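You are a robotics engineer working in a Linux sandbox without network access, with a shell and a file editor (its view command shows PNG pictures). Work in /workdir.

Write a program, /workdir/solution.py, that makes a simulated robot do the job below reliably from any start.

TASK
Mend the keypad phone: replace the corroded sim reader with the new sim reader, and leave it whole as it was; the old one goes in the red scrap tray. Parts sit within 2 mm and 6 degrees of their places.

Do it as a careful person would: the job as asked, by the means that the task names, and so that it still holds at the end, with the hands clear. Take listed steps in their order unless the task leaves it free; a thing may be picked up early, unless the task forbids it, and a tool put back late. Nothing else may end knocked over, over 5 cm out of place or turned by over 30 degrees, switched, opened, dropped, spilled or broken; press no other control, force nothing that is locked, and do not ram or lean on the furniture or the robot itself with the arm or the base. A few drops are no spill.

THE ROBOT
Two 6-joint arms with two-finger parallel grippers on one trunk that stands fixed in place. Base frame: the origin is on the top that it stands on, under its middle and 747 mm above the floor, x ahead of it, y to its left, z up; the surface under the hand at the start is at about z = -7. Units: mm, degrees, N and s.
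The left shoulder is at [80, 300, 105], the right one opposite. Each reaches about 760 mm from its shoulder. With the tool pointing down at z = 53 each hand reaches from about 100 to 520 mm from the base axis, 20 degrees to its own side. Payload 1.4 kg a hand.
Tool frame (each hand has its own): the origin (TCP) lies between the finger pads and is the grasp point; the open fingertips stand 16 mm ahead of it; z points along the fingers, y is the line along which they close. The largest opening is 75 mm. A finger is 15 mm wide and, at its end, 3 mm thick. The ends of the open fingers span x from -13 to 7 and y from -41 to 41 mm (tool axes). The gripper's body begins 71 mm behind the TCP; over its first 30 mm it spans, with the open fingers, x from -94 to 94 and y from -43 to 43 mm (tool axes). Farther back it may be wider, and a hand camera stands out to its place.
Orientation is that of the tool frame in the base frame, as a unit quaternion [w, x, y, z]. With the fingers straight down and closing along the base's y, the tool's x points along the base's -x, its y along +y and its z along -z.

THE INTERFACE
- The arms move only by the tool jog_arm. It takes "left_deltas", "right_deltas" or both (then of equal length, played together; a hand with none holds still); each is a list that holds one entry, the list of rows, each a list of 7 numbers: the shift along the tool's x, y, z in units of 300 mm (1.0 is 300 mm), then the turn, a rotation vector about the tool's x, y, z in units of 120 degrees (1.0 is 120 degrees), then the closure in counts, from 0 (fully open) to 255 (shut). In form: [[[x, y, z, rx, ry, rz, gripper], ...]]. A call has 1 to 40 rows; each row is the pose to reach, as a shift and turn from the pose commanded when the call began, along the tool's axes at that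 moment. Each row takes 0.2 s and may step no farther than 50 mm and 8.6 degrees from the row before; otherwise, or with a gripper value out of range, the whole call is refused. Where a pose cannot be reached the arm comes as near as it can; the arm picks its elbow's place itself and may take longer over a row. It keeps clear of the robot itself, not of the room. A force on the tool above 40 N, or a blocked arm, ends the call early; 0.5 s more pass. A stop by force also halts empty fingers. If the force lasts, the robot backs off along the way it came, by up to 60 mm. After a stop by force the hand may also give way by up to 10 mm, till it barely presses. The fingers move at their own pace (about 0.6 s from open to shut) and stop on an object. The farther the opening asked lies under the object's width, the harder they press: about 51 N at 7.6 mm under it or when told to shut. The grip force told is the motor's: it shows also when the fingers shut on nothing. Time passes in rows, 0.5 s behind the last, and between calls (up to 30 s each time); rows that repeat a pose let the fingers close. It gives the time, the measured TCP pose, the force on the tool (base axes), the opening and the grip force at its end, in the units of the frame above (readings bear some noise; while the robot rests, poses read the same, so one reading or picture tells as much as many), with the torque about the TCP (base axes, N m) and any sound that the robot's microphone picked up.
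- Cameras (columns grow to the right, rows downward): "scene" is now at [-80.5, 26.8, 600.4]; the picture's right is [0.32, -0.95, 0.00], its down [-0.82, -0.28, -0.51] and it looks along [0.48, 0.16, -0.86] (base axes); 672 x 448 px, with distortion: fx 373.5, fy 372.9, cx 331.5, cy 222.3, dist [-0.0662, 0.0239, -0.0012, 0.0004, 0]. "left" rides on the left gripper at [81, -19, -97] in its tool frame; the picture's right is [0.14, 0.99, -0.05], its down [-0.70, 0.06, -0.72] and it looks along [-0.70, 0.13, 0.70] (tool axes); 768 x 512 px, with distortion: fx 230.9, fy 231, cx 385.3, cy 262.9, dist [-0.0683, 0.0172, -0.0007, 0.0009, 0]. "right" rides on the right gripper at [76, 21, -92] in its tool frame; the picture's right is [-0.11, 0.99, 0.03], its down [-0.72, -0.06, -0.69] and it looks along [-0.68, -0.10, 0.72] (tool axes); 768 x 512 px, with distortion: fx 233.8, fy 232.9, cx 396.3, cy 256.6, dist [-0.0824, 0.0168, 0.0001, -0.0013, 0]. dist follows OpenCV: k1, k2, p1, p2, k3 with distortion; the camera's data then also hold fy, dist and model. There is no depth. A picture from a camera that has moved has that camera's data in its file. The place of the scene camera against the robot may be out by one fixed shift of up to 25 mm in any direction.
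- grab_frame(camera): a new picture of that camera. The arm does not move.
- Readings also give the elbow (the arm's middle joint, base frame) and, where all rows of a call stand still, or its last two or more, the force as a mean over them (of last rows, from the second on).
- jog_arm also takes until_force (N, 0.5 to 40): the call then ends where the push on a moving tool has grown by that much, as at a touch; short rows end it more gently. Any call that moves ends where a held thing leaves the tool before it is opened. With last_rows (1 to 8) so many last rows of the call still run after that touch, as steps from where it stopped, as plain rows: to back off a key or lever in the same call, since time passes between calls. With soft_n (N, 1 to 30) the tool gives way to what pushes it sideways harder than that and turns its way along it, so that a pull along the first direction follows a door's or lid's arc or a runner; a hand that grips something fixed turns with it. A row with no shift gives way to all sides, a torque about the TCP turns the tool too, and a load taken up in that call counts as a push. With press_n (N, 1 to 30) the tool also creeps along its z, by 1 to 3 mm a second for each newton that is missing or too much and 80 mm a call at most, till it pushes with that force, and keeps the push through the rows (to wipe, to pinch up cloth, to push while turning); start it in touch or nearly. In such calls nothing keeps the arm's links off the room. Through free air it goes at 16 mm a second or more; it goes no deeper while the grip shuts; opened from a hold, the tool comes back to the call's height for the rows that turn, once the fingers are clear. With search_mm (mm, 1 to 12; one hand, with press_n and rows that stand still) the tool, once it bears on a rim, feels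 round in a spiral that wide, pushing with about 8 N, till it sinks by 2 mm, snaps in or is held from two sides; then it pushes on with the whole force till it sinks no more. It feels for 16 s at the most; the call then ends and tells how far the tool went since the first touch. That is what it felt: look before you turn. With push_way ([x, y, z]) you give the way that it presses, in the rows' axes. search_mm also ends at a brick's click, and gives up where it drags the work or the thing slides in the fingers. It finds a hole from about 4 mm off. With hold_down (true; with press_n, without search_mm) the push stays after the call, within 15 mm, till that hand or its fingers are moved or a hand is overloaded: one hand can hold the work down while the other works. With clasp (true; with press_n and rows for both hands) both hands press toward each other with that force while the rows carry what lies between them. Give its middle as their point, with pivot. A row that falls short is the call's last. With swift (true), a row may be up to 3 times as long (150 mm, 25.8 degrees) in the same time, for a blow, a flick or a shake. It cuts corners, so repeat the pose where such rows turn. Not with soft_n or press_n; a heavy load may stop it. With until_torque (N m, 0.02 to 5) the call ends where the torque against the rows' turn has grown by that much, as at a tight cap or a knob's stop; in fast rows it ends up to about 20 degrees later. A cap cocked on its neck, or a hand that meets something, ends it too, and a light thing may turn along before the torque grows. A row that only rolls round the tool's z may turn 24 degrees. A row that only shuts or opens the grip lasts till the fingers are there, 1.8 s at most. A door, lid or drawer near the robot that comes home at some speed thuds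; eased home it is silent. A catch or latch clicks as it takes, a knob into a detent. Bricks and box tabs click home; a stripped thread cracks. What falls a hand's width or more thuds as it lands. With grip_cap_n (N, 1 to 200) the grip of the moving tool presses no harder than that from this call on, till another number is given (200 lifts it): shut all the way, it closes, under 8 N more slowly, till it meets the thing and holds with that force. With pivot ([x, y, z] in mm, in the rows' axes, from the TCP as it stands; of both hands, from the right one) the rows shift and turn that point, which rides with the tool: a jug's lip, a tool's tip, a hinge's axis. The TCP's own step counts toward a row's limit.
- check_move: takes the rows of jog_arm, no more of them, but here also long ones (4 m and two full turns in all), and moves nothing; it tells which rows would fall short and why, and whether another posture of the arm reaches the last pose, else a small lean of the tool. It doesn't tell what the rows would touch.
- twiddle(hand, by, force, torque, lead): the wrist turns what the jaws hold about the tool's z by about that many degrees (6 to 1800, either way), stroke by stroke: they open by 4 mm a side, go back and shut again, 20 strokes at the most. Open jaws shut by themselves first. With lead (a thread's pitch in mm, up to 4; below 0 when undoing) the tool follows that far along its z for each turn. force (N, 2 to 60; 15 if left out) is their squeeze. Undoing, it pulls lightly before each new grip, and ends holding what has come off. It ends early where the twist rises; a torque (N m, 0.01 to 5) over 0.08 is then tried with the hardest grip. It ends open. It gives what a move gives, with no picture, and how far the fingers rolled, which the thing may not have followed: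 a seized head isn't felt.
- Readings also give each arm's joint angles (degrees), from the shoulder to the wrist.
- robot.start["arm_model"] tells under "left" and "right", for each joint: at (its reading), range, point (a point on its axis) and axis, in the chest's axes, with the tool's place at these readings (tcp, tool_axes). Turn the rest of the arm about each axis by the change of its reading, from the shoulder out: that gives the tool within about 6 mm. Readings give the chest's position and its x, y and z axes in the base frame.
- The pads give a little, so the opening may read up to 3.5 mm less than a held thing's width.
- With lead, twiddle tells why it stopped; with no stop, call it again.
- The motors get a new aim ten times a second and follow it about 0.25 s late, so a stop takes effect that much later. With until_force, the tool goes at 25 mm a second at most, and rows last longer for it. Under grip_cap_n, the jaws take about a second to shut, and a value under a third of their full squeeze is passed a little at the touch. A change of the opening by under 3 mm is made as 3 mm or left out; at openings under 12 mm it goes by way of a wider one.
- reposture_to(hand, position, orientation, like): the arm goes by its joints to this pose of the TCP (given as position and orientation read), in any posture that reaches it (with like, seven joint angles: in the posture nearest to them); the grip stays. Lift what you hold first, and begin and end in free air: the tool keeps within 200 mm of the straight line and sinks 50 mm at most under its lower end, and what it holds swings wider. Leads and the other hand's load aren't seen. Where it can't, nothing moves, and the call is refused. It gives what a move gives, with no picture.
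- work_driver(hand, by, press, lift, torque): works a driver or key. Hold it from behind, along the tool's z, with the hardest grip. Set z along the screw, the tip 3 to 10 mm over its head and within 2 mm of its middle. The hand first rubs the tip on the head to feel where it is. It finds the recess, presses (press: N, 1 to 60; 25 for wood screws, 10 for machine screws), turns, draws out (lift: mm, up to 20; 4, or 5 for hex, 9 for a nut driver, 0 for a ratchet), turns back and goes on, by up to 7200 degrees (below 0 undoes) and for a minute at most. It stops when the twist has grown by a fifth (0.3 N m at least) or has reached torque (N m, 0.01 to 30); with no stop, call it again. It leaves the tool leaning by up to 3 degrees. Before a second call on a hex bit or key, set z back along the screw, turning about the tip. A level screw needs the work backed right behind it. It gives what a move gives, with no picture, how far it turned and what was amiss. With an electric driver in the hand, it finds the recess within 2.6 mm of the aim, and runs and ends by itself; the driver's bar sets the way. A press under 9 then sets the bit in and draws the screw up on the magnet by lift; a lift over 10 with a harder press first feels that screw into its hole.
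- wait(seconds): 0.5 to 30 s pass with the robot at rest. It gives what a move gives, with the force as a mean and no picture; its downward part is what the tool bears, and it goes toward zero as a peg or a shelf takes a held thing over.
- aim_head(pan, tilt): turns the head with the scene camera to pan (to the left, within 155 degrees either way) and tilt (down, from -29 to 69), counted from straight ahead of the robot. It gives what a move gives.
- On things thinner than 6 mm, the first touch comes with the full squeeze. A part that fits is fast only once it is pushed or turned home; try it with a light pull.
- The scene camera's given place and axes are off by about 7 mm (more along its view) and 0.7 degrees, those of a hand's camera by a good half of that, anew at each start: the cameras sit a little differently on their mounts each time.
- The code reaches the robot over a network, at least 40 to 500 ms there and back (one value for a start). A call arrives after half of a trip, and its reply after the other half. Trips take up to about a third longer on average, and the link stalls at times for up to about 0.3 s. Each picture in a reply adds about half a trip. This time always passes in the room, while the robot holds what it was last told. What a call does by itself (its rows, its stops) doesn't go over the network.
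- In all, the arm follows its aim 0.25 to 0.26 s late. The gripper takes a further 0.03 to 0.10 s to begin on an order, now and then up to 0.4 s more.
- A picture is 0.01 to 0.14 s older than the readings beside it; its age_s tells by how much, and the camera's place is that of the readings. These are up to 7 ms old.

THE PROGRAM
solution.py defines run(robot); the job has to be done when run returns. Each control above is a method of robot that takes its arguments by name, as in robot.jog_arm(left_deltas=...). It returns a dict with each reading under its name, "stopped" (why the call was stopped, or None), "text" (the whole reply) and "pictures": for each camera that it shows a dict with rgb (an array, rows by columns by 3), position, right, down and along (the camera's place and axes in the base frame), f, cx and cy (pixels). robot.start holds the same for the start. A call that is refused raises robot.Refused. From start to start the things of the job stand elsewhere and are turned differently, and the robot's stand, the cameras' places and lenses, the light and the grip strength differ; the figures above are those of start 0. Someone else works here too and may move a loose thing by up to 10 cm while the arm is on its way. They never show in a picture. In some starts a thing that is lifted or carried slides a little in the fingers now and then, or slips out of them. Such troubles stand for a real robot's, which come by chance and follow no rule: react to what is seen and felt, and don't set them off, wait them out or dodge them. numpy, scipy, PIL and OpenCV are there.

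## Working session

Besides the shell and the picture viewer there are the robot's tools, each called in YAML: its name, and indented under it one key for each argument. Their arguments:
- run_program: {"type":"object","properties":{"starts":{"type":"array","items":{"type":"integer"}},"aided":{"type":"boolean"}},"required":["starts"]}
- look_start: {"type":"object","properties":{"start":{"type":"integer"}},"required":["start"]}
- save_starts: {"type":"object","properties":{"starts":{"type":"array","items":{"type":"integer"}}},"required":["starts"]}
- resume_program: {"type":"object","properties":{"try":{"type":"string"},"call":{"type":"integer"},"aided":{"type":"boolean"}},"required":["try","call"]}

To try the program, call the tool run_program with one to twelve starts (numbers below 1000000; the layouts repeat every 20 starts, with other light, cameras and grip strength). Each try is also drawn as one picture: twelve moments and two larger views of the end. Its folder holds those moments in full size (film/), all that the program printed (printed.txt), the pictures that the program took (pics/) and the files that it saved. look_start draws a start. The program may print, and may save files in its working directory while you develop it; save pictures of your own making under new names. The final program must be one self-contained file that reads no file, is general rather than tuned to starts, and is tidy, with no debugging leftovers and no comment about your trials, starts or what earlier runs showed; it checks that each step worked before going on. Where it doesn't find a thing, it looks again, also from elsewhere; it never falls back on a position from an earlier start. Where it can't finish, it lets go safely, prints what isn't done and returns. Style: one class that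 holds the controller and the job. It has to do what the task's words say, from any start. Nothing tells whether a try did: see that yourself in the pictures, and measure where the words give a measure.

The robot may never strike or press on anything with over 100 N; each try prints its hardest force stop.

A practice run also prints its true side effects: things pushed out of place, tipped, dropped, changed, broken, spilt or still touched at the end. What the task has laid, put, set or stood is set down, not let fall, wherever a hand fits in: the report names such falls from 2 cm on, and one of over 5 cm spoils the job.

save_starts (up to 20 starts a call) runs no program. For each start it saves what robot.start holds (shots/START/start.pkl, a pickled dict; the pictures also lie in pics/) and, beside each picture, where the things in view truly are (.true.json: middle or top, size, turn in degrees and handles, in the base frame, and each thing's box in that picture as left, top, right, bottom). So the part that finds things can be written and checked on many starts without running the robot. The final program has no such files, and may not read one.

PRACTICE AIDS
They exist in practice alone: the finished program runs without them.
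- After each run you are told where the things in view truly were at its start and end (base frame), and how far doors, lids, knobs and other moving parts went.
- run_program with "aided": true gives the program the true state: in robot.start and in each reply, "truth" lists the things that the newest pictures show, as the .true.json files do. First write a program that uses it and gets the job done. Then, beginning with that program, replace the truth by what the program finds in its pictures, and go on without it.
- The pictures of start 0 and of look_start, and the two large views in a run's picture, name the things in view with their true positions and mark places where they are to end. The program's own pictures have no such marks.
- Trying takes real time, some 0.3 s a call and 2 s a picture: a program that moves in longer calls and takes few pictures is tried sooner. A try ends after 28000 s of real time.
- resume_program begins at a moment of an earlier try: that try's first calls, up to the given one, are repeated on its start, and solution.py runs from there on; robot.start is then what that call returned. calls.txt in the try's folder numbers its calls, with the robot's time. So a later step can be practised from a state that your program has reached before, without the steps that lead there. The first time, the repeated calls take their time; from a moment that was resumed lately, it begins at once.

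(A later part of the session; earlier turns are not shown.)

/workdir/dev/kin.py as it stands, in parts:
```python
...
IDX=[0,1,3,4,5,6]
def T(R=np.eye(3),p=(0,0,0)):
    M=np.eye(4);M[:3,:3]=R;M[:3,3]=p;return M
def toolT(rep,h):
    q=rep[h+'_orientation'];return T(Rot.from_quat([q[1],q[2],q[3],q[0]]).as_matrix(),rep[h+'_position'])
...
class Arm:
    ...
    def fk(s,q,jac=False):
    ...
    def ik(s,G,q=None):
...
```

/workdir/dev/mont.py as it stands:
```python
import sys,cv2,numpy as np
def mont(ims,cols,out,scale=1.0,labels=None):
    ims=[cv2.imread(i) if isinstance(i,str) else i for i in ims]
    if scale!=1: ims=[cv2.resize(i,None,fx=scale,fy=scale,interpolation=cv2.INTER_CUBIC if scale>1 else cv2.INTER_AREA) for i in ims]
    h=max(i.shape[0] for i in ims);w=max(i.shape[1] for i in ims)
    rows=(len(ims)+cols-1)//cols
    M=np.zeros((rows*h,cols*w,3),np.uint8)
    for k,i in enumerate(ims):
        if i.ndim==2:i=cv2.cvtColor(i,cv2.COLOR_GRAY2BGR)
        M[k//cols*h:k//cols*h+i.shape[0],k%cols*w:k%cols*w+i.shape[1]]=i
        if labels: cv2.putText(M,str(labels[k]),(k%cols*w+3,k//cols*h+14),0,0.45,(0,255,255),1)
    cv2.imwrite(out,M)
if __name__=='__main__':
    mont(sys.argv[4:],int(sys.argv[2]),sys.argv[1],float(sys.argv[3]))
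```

```bash
cd /workdir && cat > dev/base.py <<'EOF'
import numpy as np, cv2, pickle, time
from scipy.spatial.transform import Rotation as Rot

def down(yaw, pitch=0.0, roll=0.0):
    return (Rot.from_euler('z', yaw, degrees=True) * Rot.from_euler('x', roll, degrees=True) * Rot.from_euler('y', 180 - pitch, degrees=True)).as_matrix()

class Dev:
    def __init__(s, robot):
        s.r = robot; s.last = robot.start; s.log = []; s.truth = {}
        s.grip = {h: float(np.clip((75 - robot.start[h + '_gripper_width']) / 75 * 255, 0, 255)) for h in ('left', 'right')}
        for h in s.grip:
            if robot.start[h + '_grasp_force'] > 3: s.grip[h] = 255
        s.cmd = {h: s.pose(h) for h in s.grip}
        s.note(robot.start, 'start')
    def note(s, rep, tag):
        if 'left_position' in rep: s.last = rep
        for t in rep.get('truth', []) or []: s.truth[t['name']] = t
        rep = dict(rep); rep['cmd'] = dict(s.cmd)
        s.log.append((tag, rep)); return rep
    def save(s):
        pickle.dump(s.log, open('log.pkl', 'wb'))
    def pose(s, h):
        q = s.last[h + '_orientation']
        return np.array(s.last[h + '_position'], float), Rot.from_quat([q[1], q[2], q[3], q[0]]).as_matrix()
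    def rel(s, h, d, rv=(0, 0, 0), grip=None, step=30, hold=0, tag='mv', quiet=False, **kw):
        p, R = s.cmd[h]
        s.cmd[h] = (p + np.array(d, float), Rot.from_rotvec(rv, degrees=True).as_matrix() @ R)
        d = R.T @ np.array(d, float); rv = R.T @ np.array(rv, float)
        if grip is not None: s.grip[h] = grip
        n = int(max(1, np.ceil(np.linalg.norm(d) / step), np.ceil(np.linalg.norm(rv) / 7)))
        rows = [[*(d * k / n / 300), *(rv * k / n / 120), s.grip[h]] for k in range(1, n + 1)]
        rows += [rows[-1]] * hold
        rows = [[float(x) for x in r] for r in rows]
        rep = s.r.jog_arm(**{h + '_deltas': [rows]}, **kw)
        s.note(rep, tag)
        if not quiet or rep['stopped']:
            print(tag, 't', rep['time_s'], s.cmd[h][0].round(1), rep[h + '_position'], 'F', rep[h + '_ft_force'], 'w', rep[h + '_gripper_width'], rep[h + '_grasp_force'], rep['stopped'], [l for l in rep['text'].split('\n') if not l.startswith(('left', 'right', 'chest', 'head', 'time'))])
        return rep
    def goto(s, h, p, R, **kw):
        p0, R0 = s.cmd[h]
        return s.rel(h, np.array(p) - p0, Rot.from_matrix(R @ R0.T).as_rotvec(degrees=True), **kw)
    def pic(s, cam, tag):
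        return s.note(s.r.grab_frame(camera=cam), tag)
EOF
cat > dev/e2.py <<'EOF'
def run(robot):
    d = Dev(robot); h = 'left'
    try:
        c = d.truth['teal back cover']; P = np.array(c['centre']); yaw = c['yaw'] + 90
        Z = Rot.from_euler('z', yaw, degrees=True).as_matrix()
        t0 = time.time()
        for g in (60, 128, 190, 255, 0):
            d.rel(h, [0, 0, 0], grip=g, hold=2, quiet=True); d.pic(h, 'g%d' % g)
        for off, dy, dp, dr in [((0,0,90),0,0,0), ((0,0,40),0,0,0), ((-40,0,40),0,0,0), ((-40,50,60),-20,0,0), ((-30,-40,60),20,0,0), ((-30,0,50),0,-20,0), ((0,0,50),0,15,0), ((-20,0,60),0,0,20), ((-20,0,60),0,0,-20),((-20,0,50),45,0,0),((-20,0,50),-45,0,0),((0,0,40),0,0,0)]:
            d.goto(h, P + Z @ off, down(yaw + dy, dp, dr), hold=3, quiet=True); d.pic(h, 'view')
        print('pics', time.time() - t0); t0 = time.time()
        d.goto(h, P + [0, 0, 60], down(yaw), hold=3, quiet=True)
        d.note(robot.wait(seconds=1), 'wait'); d.note(robot.wait(seconds=3), 'wait'); d.note(robot.wait(seconds=10), 'wait')
        for ax in range(3):
            for sg, n in ((1, 8), (-1, 16), (1, 8)):
                for k in range(n):
                    d.rel(h, np.eye(3)[ax] * sg * 1.5, tag='step', hold=1, quiet=True)
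        print('steps', time.time() - t0)
    finally:
        d.save()
EOF
cat dev/base.py dev/e2.py > solution.py
```

```text
(no output)
```

run_program:
  starts: [0,6,9]
  aided: true

```text
start 0: the program ran to its end; ended at 156 s after 134 calls; force stops 0; side effects: none; picture: runs/004_start0/film.png
truly, at the start (base frame, mm): new sim reader middle [251.0, 226.0, 10.0], turned -65.0 degrees; teal back cover middle [303.0, 101.0, 26.0], turned -83.0 degrees; scrap top [335.0, -83.0, -3.0], turned -83.0 degrees; spares rest middle [231.0, 267.0, 0.0], turned -65.0 degrees; red scrap tray middle [335.0, -83.0, 5.0], turned -83.0 degrees; leaflet middle [589.0, 5.0, 136.0], turned -82.0 degrees
truly, at the end (base frame, mm): new sim reader middle [251.0, 226.0, 10.0], turned -65.0 degrees; teal back cover middle [303.0, 101.0, 26.0], turned -83.0 degrees; scrap top [335.0, -83.0, -3.0], turned -83.0 degrees; red scrap tray middle [335.0, -83.0, 5.0], turned -83.0 degrees; spares rest middle [231.0, 267.0, 0.0], turned -65.0 degrees; leaflet middle [589.0, 5.0, 136.0], turned -82.0 degrees
pics 31.549946069717407
steps 53.02256441116333

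start 6: the program ran to its end; ended at 187 s after 134 calls; force stops 0; side effects: none; picture: runs/004_start6/film.png
truly, at the start (base frame, mm): teal back cover middle [222.0, 214.0, 25.0], turned -88.0 degrees; scrap top [241.0, 23.0, -3.0], turned -81.0 degrees; leaflet middle [477.0, 215.0, 125.0], turned -90.0 degrees; red scrap tray middle [241.0, 23.0, 5.0], turned -81.0 degrees; spares rest middle [219.0, 439.0, 1.0], turned -100.0 degrees; lid rest middle [260.0, -690.0, 1.0], turned -88.0 degrees
truly, at the end (base frame, mm): new sim reader middle [212.0, 398.0, 11.0], turned -100.0 degrees; teal back cover middle [222.0, 214.0, 25.0], turned -88.0 degrees; scrap top [241.0, 23.0, -3.0], turned -81.0 degrees; red scrap tray middle [241.0, 23.0, 5.0], turned -81.0 degrees; spares rest middle [219.0, 439.0, 1.0], turned -100.0 degrees; leaflet middle [477.0, 215.0, 125.0], turned -90.0 degrees; lid rest middle [260.0, -690.0, 1.0], turned -88.0 degrees
pics 34.5493438243866
steps 62.07431721687317

start 9: the program ran to its end; ended at 158 s after 134 calls; force stops 0; side effects: none; picture: runs/004_start9/film.png
truly, at the start (base frame, mm): new sim reader middle [169.0, 89.0, 14.0], turned -62.0 degrees; teal back cover middle [305.0, -40.0, 29.0], turned -77.0 degrees; scrap top [359.0, -227.0, 1.0], turned -72.0 degrees; red scrap tray middle [359.0, -227.0, 9.0], turned -72.0 degrees; leaflet middle [563.0, 68.0, 129.0], turned -79.0 degrees; spares rest middle [147.0, 130.0, 5.0], turned -62.0 degrees
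truly, at the end (base frame, mm): new sim reader middle [169.0, 89.0, 14.0], turned -62.0 degrees; teal back cover middle [305.0, -40.0, 29.0], turned -77.0 degrees; scrap top [359.0, -227.0, 1.0], turned -72.0 degrees; red scrap tray middle [359.0, -227.0, 9.0], turned -72.0 degrees; spares rest middle [147.0, 130.0, 5.0], turned -62.0 degrees; leaflet middle [563.0, 68.0, 129.0], turned -79.0 degrees
pics 31.3626549243927
steps 52.20946455001831
```

```bash
cd /workdir; ls runs
```

```text
002_start1
003_start0
004_start0
004_start6
004_start9
```

```bash
cd /workdir && cat > dev/plot.py <<'EOF'
import numpy as np,cv2
COL=[(255,0,0),(0,140,0),(0,0,255),(200,0,200),(0,160,200),(120,120,0),(0,0,0)]
def plot(series,title='',w=500,h=280,dots=True,lines=True):
    im=np.full((h,w,3),255,np.uint8)
    S=[(np.arange(len(s)),np.array(s,float)) if not isinstance(s,tuple) else (np.array(s[0],float),np.array(s[1],float)) for s in series]
    x0=min(np.nanmin(x) for x,y in S);x1=max(np.nanmax(x) for x,y in S)+1e-9;y0=min(np.nanmin(y) for x,y in S);y1=max(np.nanmax(y) for x,y in S)+1e-9
    for k in range(5):
        yy=int(h-20-(h-40)*k/4);cv2.line(im,(50,yy),(w-10,yy),(220,220,220));cv2.putText(im,'%.4g'%(y0+(y1-y0)*k/4),(0,yy+4),0,.35,(0,0,0))
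        xx=int(50+(w-60)*k/4);cv2.putText(im,'%.4g'%(x0+(x1-x0)*k/4),(xx-20,h-5),0,.35,(0,0,0))
    for k,(x,y) in enumerate(S):
        P=np.c_[50+(x-x0)/(x1-x0)*(w-60),h-20-(y-y0)/(y1-y0)*(h-40)];P=P[np.isfinite(P).all(1)].astype(np.int32)
        if lines:cv2.polylines(im,[P],False,COL[k%7],1,cv2.LINE_AA)
        if dots:
            for p in P:cv2.circle(im,tuple(int(v) for v in p),2,COL[k%7],-1)
    cv2.putText(im,title,(60,13),0,.45,(0,0,0));return im
EOF
python3 -c "
import sys,json;sys.path.insert(0,'dev')
from kin import *
from plot import *;from mont import mont
np.set_printoptions(precision=2,suppress=True,linewidth=200)
ims=[]
for s in (0,6,9):
    log=pickle.load(open(f'runs/004_start{s}/log.pkl','rb'));A=Arm(log[0][1],'left')
    Q=[];C=[];TA=[];E=[]
    for tag,r in log:
        if tag in('step','wait'):
            q=A.ik(toolT(r,'left'),np.array(r['left_joint angles'])[IDX])[0];p,R=r['cmd']['left'];c=A.ik(T(R,p),q)[0]
            q=np.array(r['left_joint angles'])[IDX]
            J=A.fk(q,True)[1];TA.append(J.T@np.r_[np.array(r.get('left_mean force',r['left_ft_force']))/1000,r['left_wrist_torque']]);Q.append(q);C.append(c);E.append(np.array(r['left_position'])-p)
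            if tag=='wait':print(r['left_position'],p, A.fk(q)[:3,3])
    Q,C,TA,E=map(np.array,(Q,C,TA,E))
    ims+=[plot(list((C-C[0]).T),'cmd'),plot(list((Q-C).T),'q-cmd'),plot(list(TA.T),'tau'),plot(list(E.T),'xyz err')]
mont(ims,4,'v/a.png')
"
```

```text
[298.3, 101.4, 81.3] [303. 101.  86.] [298.51 101.4   81.24]
[298.3, 101.4, 81.4] [303. 101.  86.] [298.51 101.4   81.24]
[298.3, 101.4, 81.4] [303. 101.  86.] [298.51 101.4   81.24]
[218.2, 213.6, 80.7] [222. 214.  85.] [218.2  213.74  80.6 ]
[218.2, 213.6, 80.7] [222. 214.  85.] [218.2  213.74  80.6 ]
[218.2, 213.6, 80.8] [222. 214.  85.] [218.2  213.74  80.6 ]
[313.3, -32.9, 69.5] [305. -40.  89.] [313.43 -32.89  69.79]
[313.3, -32.9, 69.5] [305. -40.  89.] [313.43 -32.89  69.79]
[313.4, -32.9, 69.5] [305. -40.  89.] [313.74 -33.24  70.28]
```

View /workdir/v/a.png

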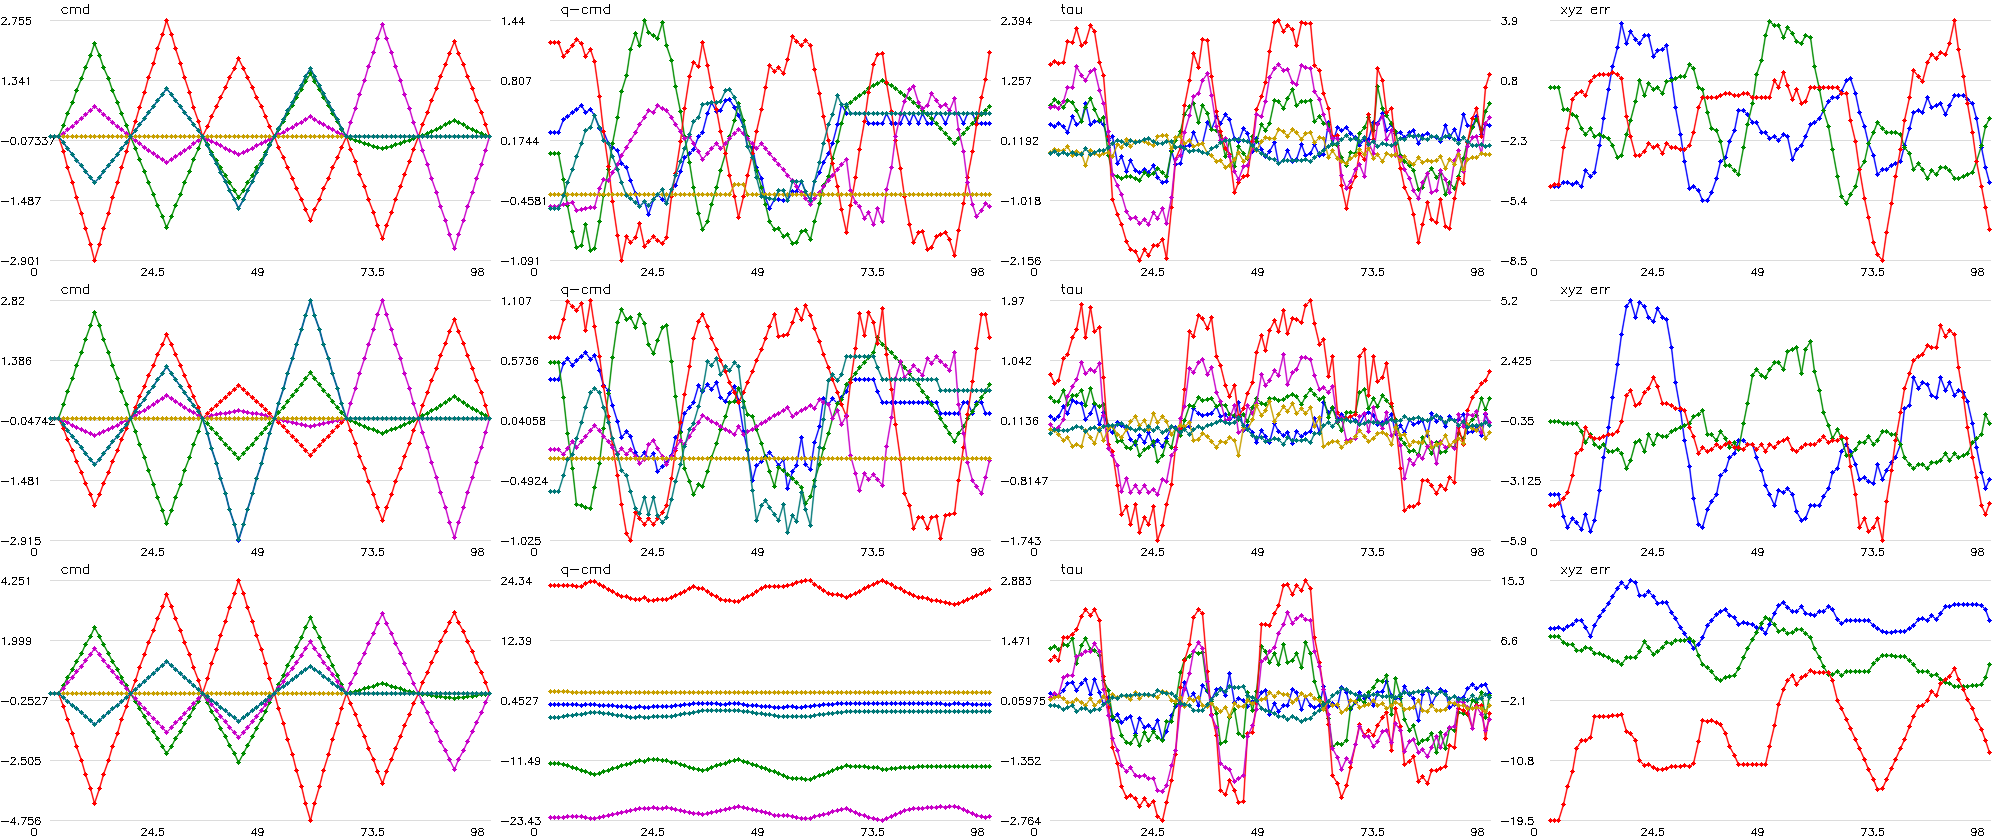

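```bash
cd /workdir && python3 -c "
import pickle
log=pickle.load(open('runs/004_start9/log.pkl','rb'))
for t,r in log:
    x=[l for l in r['text'].split('\n') if not l.startswith(('left_','right_','chest','head','time','taken','left joints'))]
    if x:print(t,x)
"; sed -e '/^import\|^from/d' -e '/^def down/,$d' dev/kin.py > dev/kin_body.py; cat > dev/e3.py <<'EOF'
def run(robot):
    d = Dev(robot); h = 'left'; A = Arm(robot.start, h)
    def jrows(qs, tag):
        p, R = d.cmd[h]; rows = []
        for q in qs:
            M = A.fk(q)
            rows.append([float(x) for x in [*(R.T @ (M[:3, 3] - p) / 300), *(Rot.from_matrix(R.T @ M[:3, :3]).as_rotvec(degrees=True) / 120), 0]])
        d.cmd[h] = (M[:3, 3], M[:3, :3])
        rep = dict(robot.jog_arm(left_deltas=[rows])); rep['qc'] = q
        d.note(rep, tag)
    try:
        c = d.truth['teal back cover']; P = np.array(c['centre']); yaw = c['yaw'] + 90
        d.goto(h, P + [0, 0, 60], down(yaw), hold=3, quiet=True)
        q0 = A.ik(T(d.cmd[h][1], d.cmd[h][0]))[0]
        sg = np.array([1, 1, 1, -1, 1, 1.])
        rng = np.random.default_rng(1)
        jrows([q0 - sg * 3], 'x'); jrows([q0], 'x')
        for k in range(30): jrows([q0 + sg * 0.05 * k], 'fine')
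        for k in range(20):
            q = q0 + rng.uniform(-.5, .5, 6) * (k >= 8)
            jrows([q - sg * a for a in (1.5, 3, 3, 2, 1, .5, .25, 0)], 'appr')
        band = np.array([.5, 1, 1, .55, .5, .55])
        for k in range(20):
            q = q0 + rng.uniform(-.5, .5, 6) * (k >= 8)
            jrows([q + sg * band * a * (-1) ** i for i, a in enumerate(np.linspace(2.4, 0.6, 14)) for _ in range(2)] + [q], 'dith')
    finally:
        d.save()
EOF
cat dev/base.py dev/kin_body.py dev/e3.py > solution.py
```

```text
mv ['left hand out of reach, approached as far as the arm can: row 3 (row 3: joint 4 at its end (1 is at the shoulder); short by 7.0 mm and 7.0 degrees)']
```

run_program:
  starts: [0,6,9]
  aided: true

```text
start 0: the program ran to its end; ended at 203 s after 73 calls; force stops 0; side effects: none; picture: runs/005_start0/film.png
truly, at the start (base frame, mm): new sim reader middle [251.0, 226.0, 10.0], turned -65.0 degrees; teal back cover middle [303.0, 101.0, 26.0], turned -83.0 degrees; scrap top [335.0, -83.0, -3.0], turned -83.0 degrees; spares rest middle [231.0, 267.0, 0.0], turned -65.0 degrees; red scrap tray middle [335.0, -83.0, 5.0], turned -83.0 degrees; leaflet middle [589.0, 5.0, 136.0], turned -82.0 degrees
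truly, at the end (base frame, mm): new sim reader middle [251.0, 226.0, 10.0], turned -65.0 degrees; teal back cover middle [303.0, 101.0, 26.0], turned -83.0 degrees; scrap top [335.0, -83.0, -3.0], turned -83.0 degrees; spares rest middle [231.0, 267.0, 0.0], turned -65.0 degrees; red scrap tray middle [335.0, -83.0, 5.0], turned -83.0 degrees; leaflet middle [589.0, 5.0, 136.0], turned -82.0 degrees

start 6: the program ran to its end; ended at 219 s after 73 calls; force stops 0; side effects: none; picture: runs/005_start6/film.png
truly, at the start (base frame, mm): teal back cover middle [222.0, 214.0, 25.0], turned -88.0 degrees; scrap top [241.0, 23.0, -3.0], turned -81.0 degrees; leaflet middle [477.0, 215.0, 125.0], turned -90.0 degrees; red scrap tray middle [241.0, 23.0, 5.0], turned -81.0 degrees; spares rest middle [219.0, 439.0, 1.0], turned -100.0 degrees; lid rest middle [260.0, -690.0, 1.0], turned -88.0 degrees
truly, at the end (base frame, mm): new sim reader middle [212.0, 398.0, 11.0], turned -100.0 degrees; teal back cover middle [222.0, 214.0, 25.0], turned -88.0 degrees; scrap top [241.0, 23.0, -3.0], turned -81.0 degrees; red scrap tray middle [241.0, 23.0, 5.0], turned -81.0 degrees; spares rest middle [219.0, 439.0, 1.0], turned -100.0 degrees; leaflet middle [477.0, 215.0, 125.0], turned -90.0 degrees; lid rest middle [260.0, -690.0, 1.0], turned -88.0 degrees

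start 9: the program crashed; ended at 76 s after 54 calls; force stops 0; side effects: none; picture: runs/005_start9/film.png
truly, at the start (base frame, mm): new sim reader middle [169.0, 89.0, 14.0], turned -62.0 degrees; teal back cover middle [305.0, -40.0, 29.0], turned -77.0 degrees; scrap top [359.0, -227.0, 1.0], turned -72.0 degrees; red scrap tray middle [359.0, -227.0, 9.0], turned -72.0 degrees; leaflet middle [563.0, 68.0, 129.0], turned -79.0 degrees; spares rest middle [147.0, 130.0, 5.0], turned -62.0 degrees
truly, at the end (base frame, mm): new sim reader middle [169.0, 89.0, 14.0], turned -62.0 degrees; teal back cover middle [305.0, -40.0, 29.0], turned -77.0 degrees; scrap top [359.0, -227.0, 1.0], turned -72.0 degrees; red scrap tray middle [359.0, -227.0, 9.0], turned -72.0 degrees; spares rest middle [147.0, 130.0, 5.0], turned -62.0 degrees; leaflet middle [563.0, 68.0, 129.0], turned -79.0 degrees
Traceback (most recent call last):
  File "solution.py", line 100, in run
    jrows([q + sg * band * a * (-1) ** i for i, a in enumerate(np.linspace(2.4, 0.6, 14)) for _ in range(2)] + [q], 'dith')
    ~~~~~^^^^^^^^^^^^^^^^^^^^^^^^^^^^^^^^^^^^^^^^^^^^^^^^^^^^^^^^^^^^^^^^^^^^^^^^^^^^^^^^^^^^^^^^^^^^^^^^^^^^^^^^^^^^^^^^^^
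  File "solution.py", line 84, in jrows
    rep = dict(robot.jog_arm(left_deltas=[rows])); rep['qc'] = q
               ~~~~~~~~~~~~~^^^^^^^^^^^^^^^^^^^^
Refused: row 3 steps farther than a row can; nothing moved
```

```bash
cd /workdir; python3 -c "
import sys,json;sys.path.insert(0,'dev')
from kin import *
from plot import *;from mont import mont
np.set_printoptions(precision=2,suppress=True,linewidth=200)
ims=[]
for s in (0,6,9):
    log=pickle.load(open(f'runs/005_start{s}/log.pkl','rb'));A=Arm(log[0][1],'left')
    for tg in('fine','appr','dith'):
        L=[r for t,r in log if t==tg]
        Q=np.array([np.array(r['left_joint angles'])[IDX]-r['qc'] for r in L]);E=np.array([r['left_position']-r['cmd']['left'][0] for r in L])
        ims+=[plot(list(Q.T),tg+' q-cmd',w=330),plot(list(E.T),'xyz err',w=330)]
        print(s,tg,Q.mean(0),Q.std(0),E.mean(0),E[:8].std(0),E[8:].std(0))
mont(ims,6,'v/a.png')
"
```

```text
0 fine [-0.53 -0.93 -0.66  0.41 -0.6  -0.64] [0.07 0.23 0.16 0.16 0.09 0.1 ] [2.32 0.15 7.85] [0.6  0.19 0.45] [0.29 0.31 0.75]
0 appr [-0.51 -0.83 -0.95  0.6  -0.68 -0.53] [0.09 0.16 0.14 0.09 0.09 0.13] [ 2.48 -0.35  8.55] [0.46 0.41 0.45] [0.45 0.42 0.62]
0 dith [-0.07  0.31  0.02 -0.07  0.15  0.01] [0.08 0.15 0.19 0.11 0.05 0.12] [ 0.54  0.5  -1.75] [0.63 0.38 1.32] [0.61 0.58 0.59]
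6 fine [-0.49 -0.77 -0.52  0.43 -0.59 -0.8 ] [0.11 0.1  0.1  0.08 0.11 0.15] [1.07 0.06 4.64] [0.52 0.25 0.29] [0.33 0.25 0.36]
6 appr [-0.55 -0.93 -0.42  0.44 -0.57 -0.88] [0.17 0.13 0.13 0.13 0.11 0.15] [0.58 0.47 4.76] [0.65 0.37 0.48] [0.44 0.32 0.4 ]
6 dith [-0.08 -0.13  0.42 -0.05  0.07 -0.06] [0.16 0.14 0.15 0.1  0.05 0.14] [-1.52  1.14 -1.18] [0.49 0.78 0.45] [0.77 0.52 0.7 ]
9 fine [-0.35 -1.29 -0.19  0.13 -0.53 -0.77] [0.09 0.14 0.15 0.15 0.11 0.15] [ 1.27  0.65 10.06] [0.53 0.46 0.73] [0.37 0.38 1.05]
9 appr [-0.42 -1.3  -0.54  0.57 -0.65 -0.88] [0.08 0.19 0.3  0.18 0.12 0.09] [ 0.85  1.45 11.76] [0.52 0.59 1.01] [0.5  0.62 1.47]Traceback (most recent call last):
  File "<string>", line 12, in <module>
    ims+=[plot(list(Q.T),tg+' q-cmd',w=330),plot(list(E.T),'xyz err',w=330)]
          ~~~~^^^^^^^^^^^^^^^^^^^^^^^^^^^^^
  File "/workdir/dev/plot.py", line 6, in plot
    x0=min(np.nanmin(x) for x,y in S);x1=max(np.nanmax(x) for x,y in S)+1e-9;y0=min(np.nanmin(y) for x,y in S);y1=max(np.nanmax(y) for x,y in S)+1e-9
ValueError: min() iterable argument is empty
```

View /workdir/v/a.png

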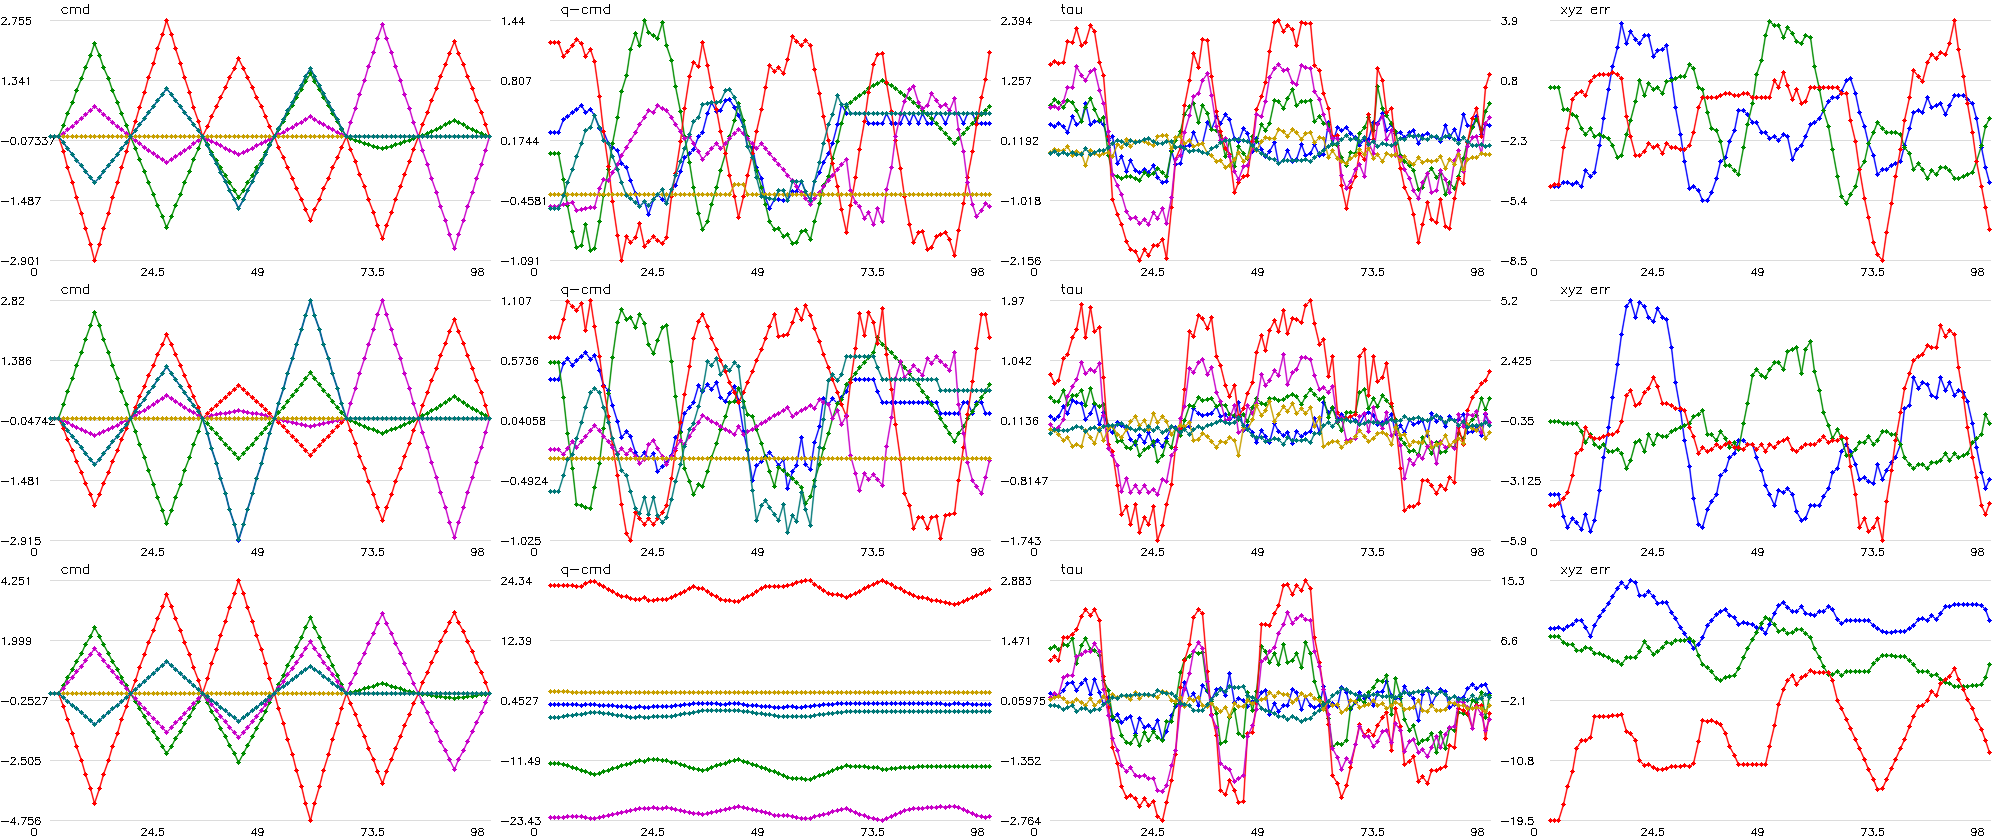

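```bash
cd /workdir && python3 -c "
import sys,json;sys.path.insert(0,'dev')
from kin import *
from plot import *;from mont import mont
np.set_printoptions(precision=2,suppress=True,linewidth=200)
ims=[]
for s in (0,6,9):
    log=pickle.load(open(f'runs/005_start{s}/log.pkl','rb'));A=Arm(log[0][1],'left')
    for tg in('fine','appr'):
        L=[r for t,r in log if t==tg]
        Q=np.array([np.array(r['left_joint angles'])[IDX]-(r['qc'] if tg=='appr' else np.array(L[0]['left_joint angles'])[IDX]) for r in L]);E=np.array([r['left_position']-r['cmd']['left'][0] for r in L])
        ims+=[plot(list(Q.T),tg+' q'),plot(list((E-E.mean(0)).T),'xyz err')]
        print(np.std([A.fk(np.array(r['left_joint angles'])[IDX])[:3,3]-r['left_position'] for r in L],axis=0))
mont(ims,4,'v/a.png')
"
```

```text
[0.22 0.19 0.22]
[0.18 0.17 0.18]
[0.24 0.17 0.13]
[0.27 0.13 0.18]
[0.27 0.21 0.32]
[0.27 0.23 0.27]
```

View /workdir/v/a.png

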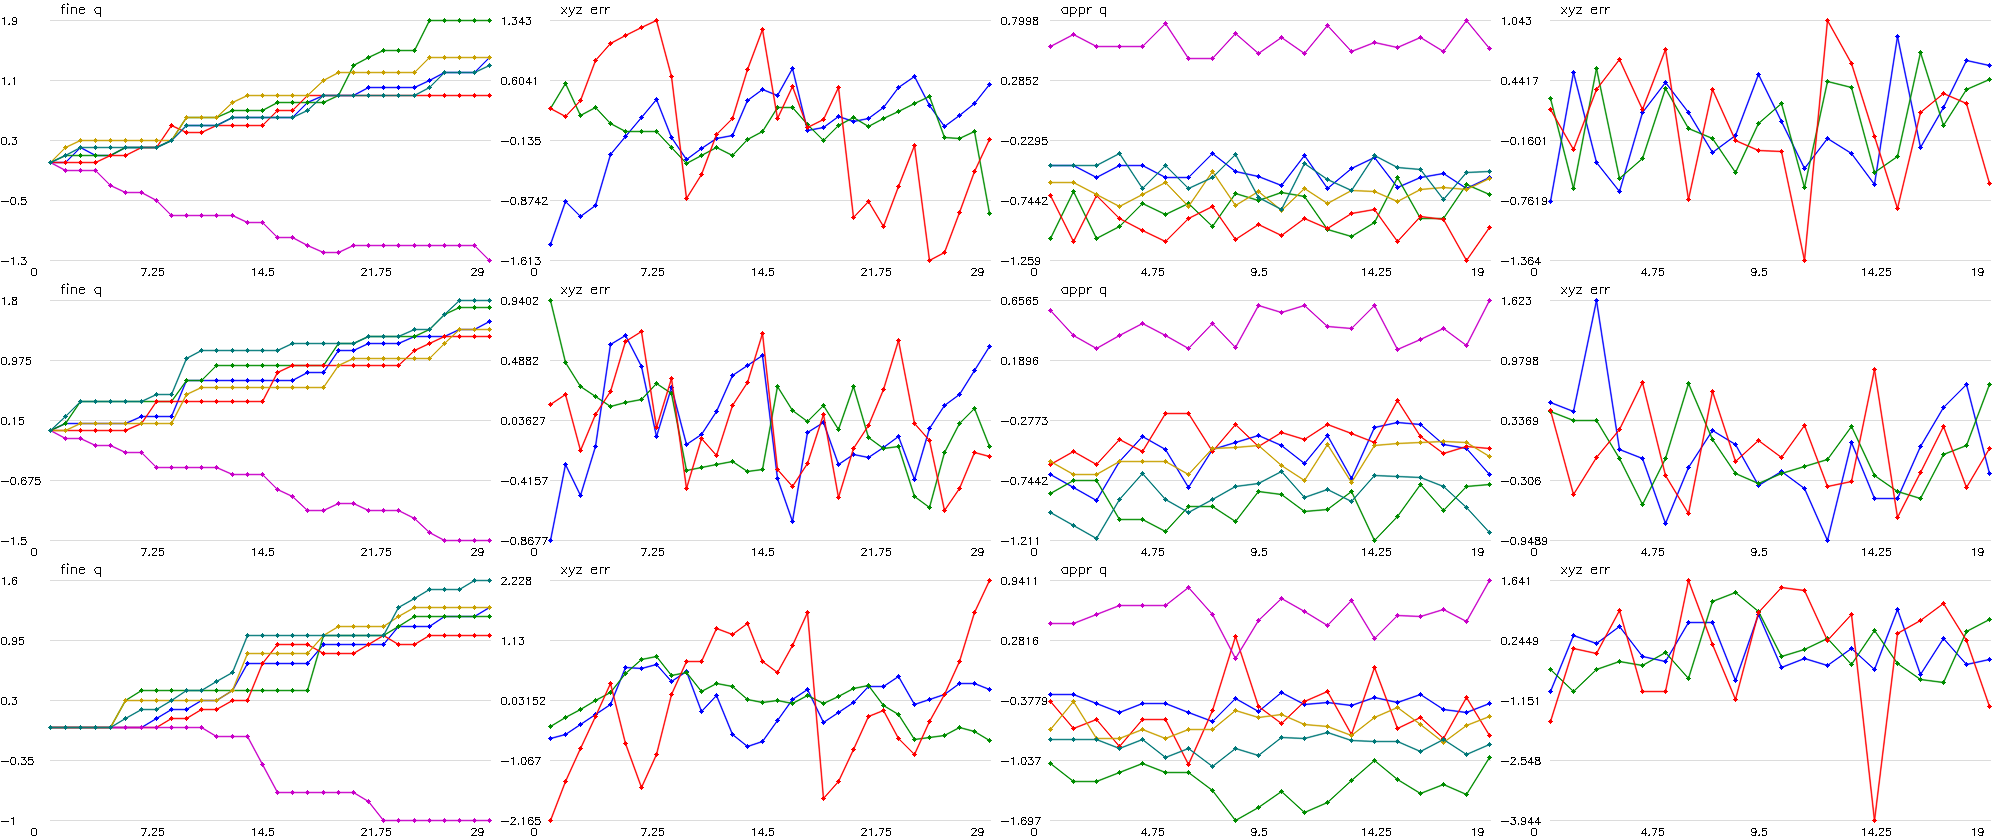

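```bash
cd /workdir && python3 -c "
import sys,json;sys.path.insert(0,'dev')
from kin import *
from mont import mont
ims=[]
for s,ks in ((6,(0,1,3)),(9,(0,1,4)),(0,(7,9,10))):
    log=pickle.load(open(f'runs/004_start{s}/log.pkl','rb'))
    L=[r['pictures']['left']['rgb'][:400,:,::-1] for t,r in log if t=='view']
    ims+=[L[k] for k in ks]
mont(ims,3,'v/a.png',.85)
"
```

```text
(no output)
```

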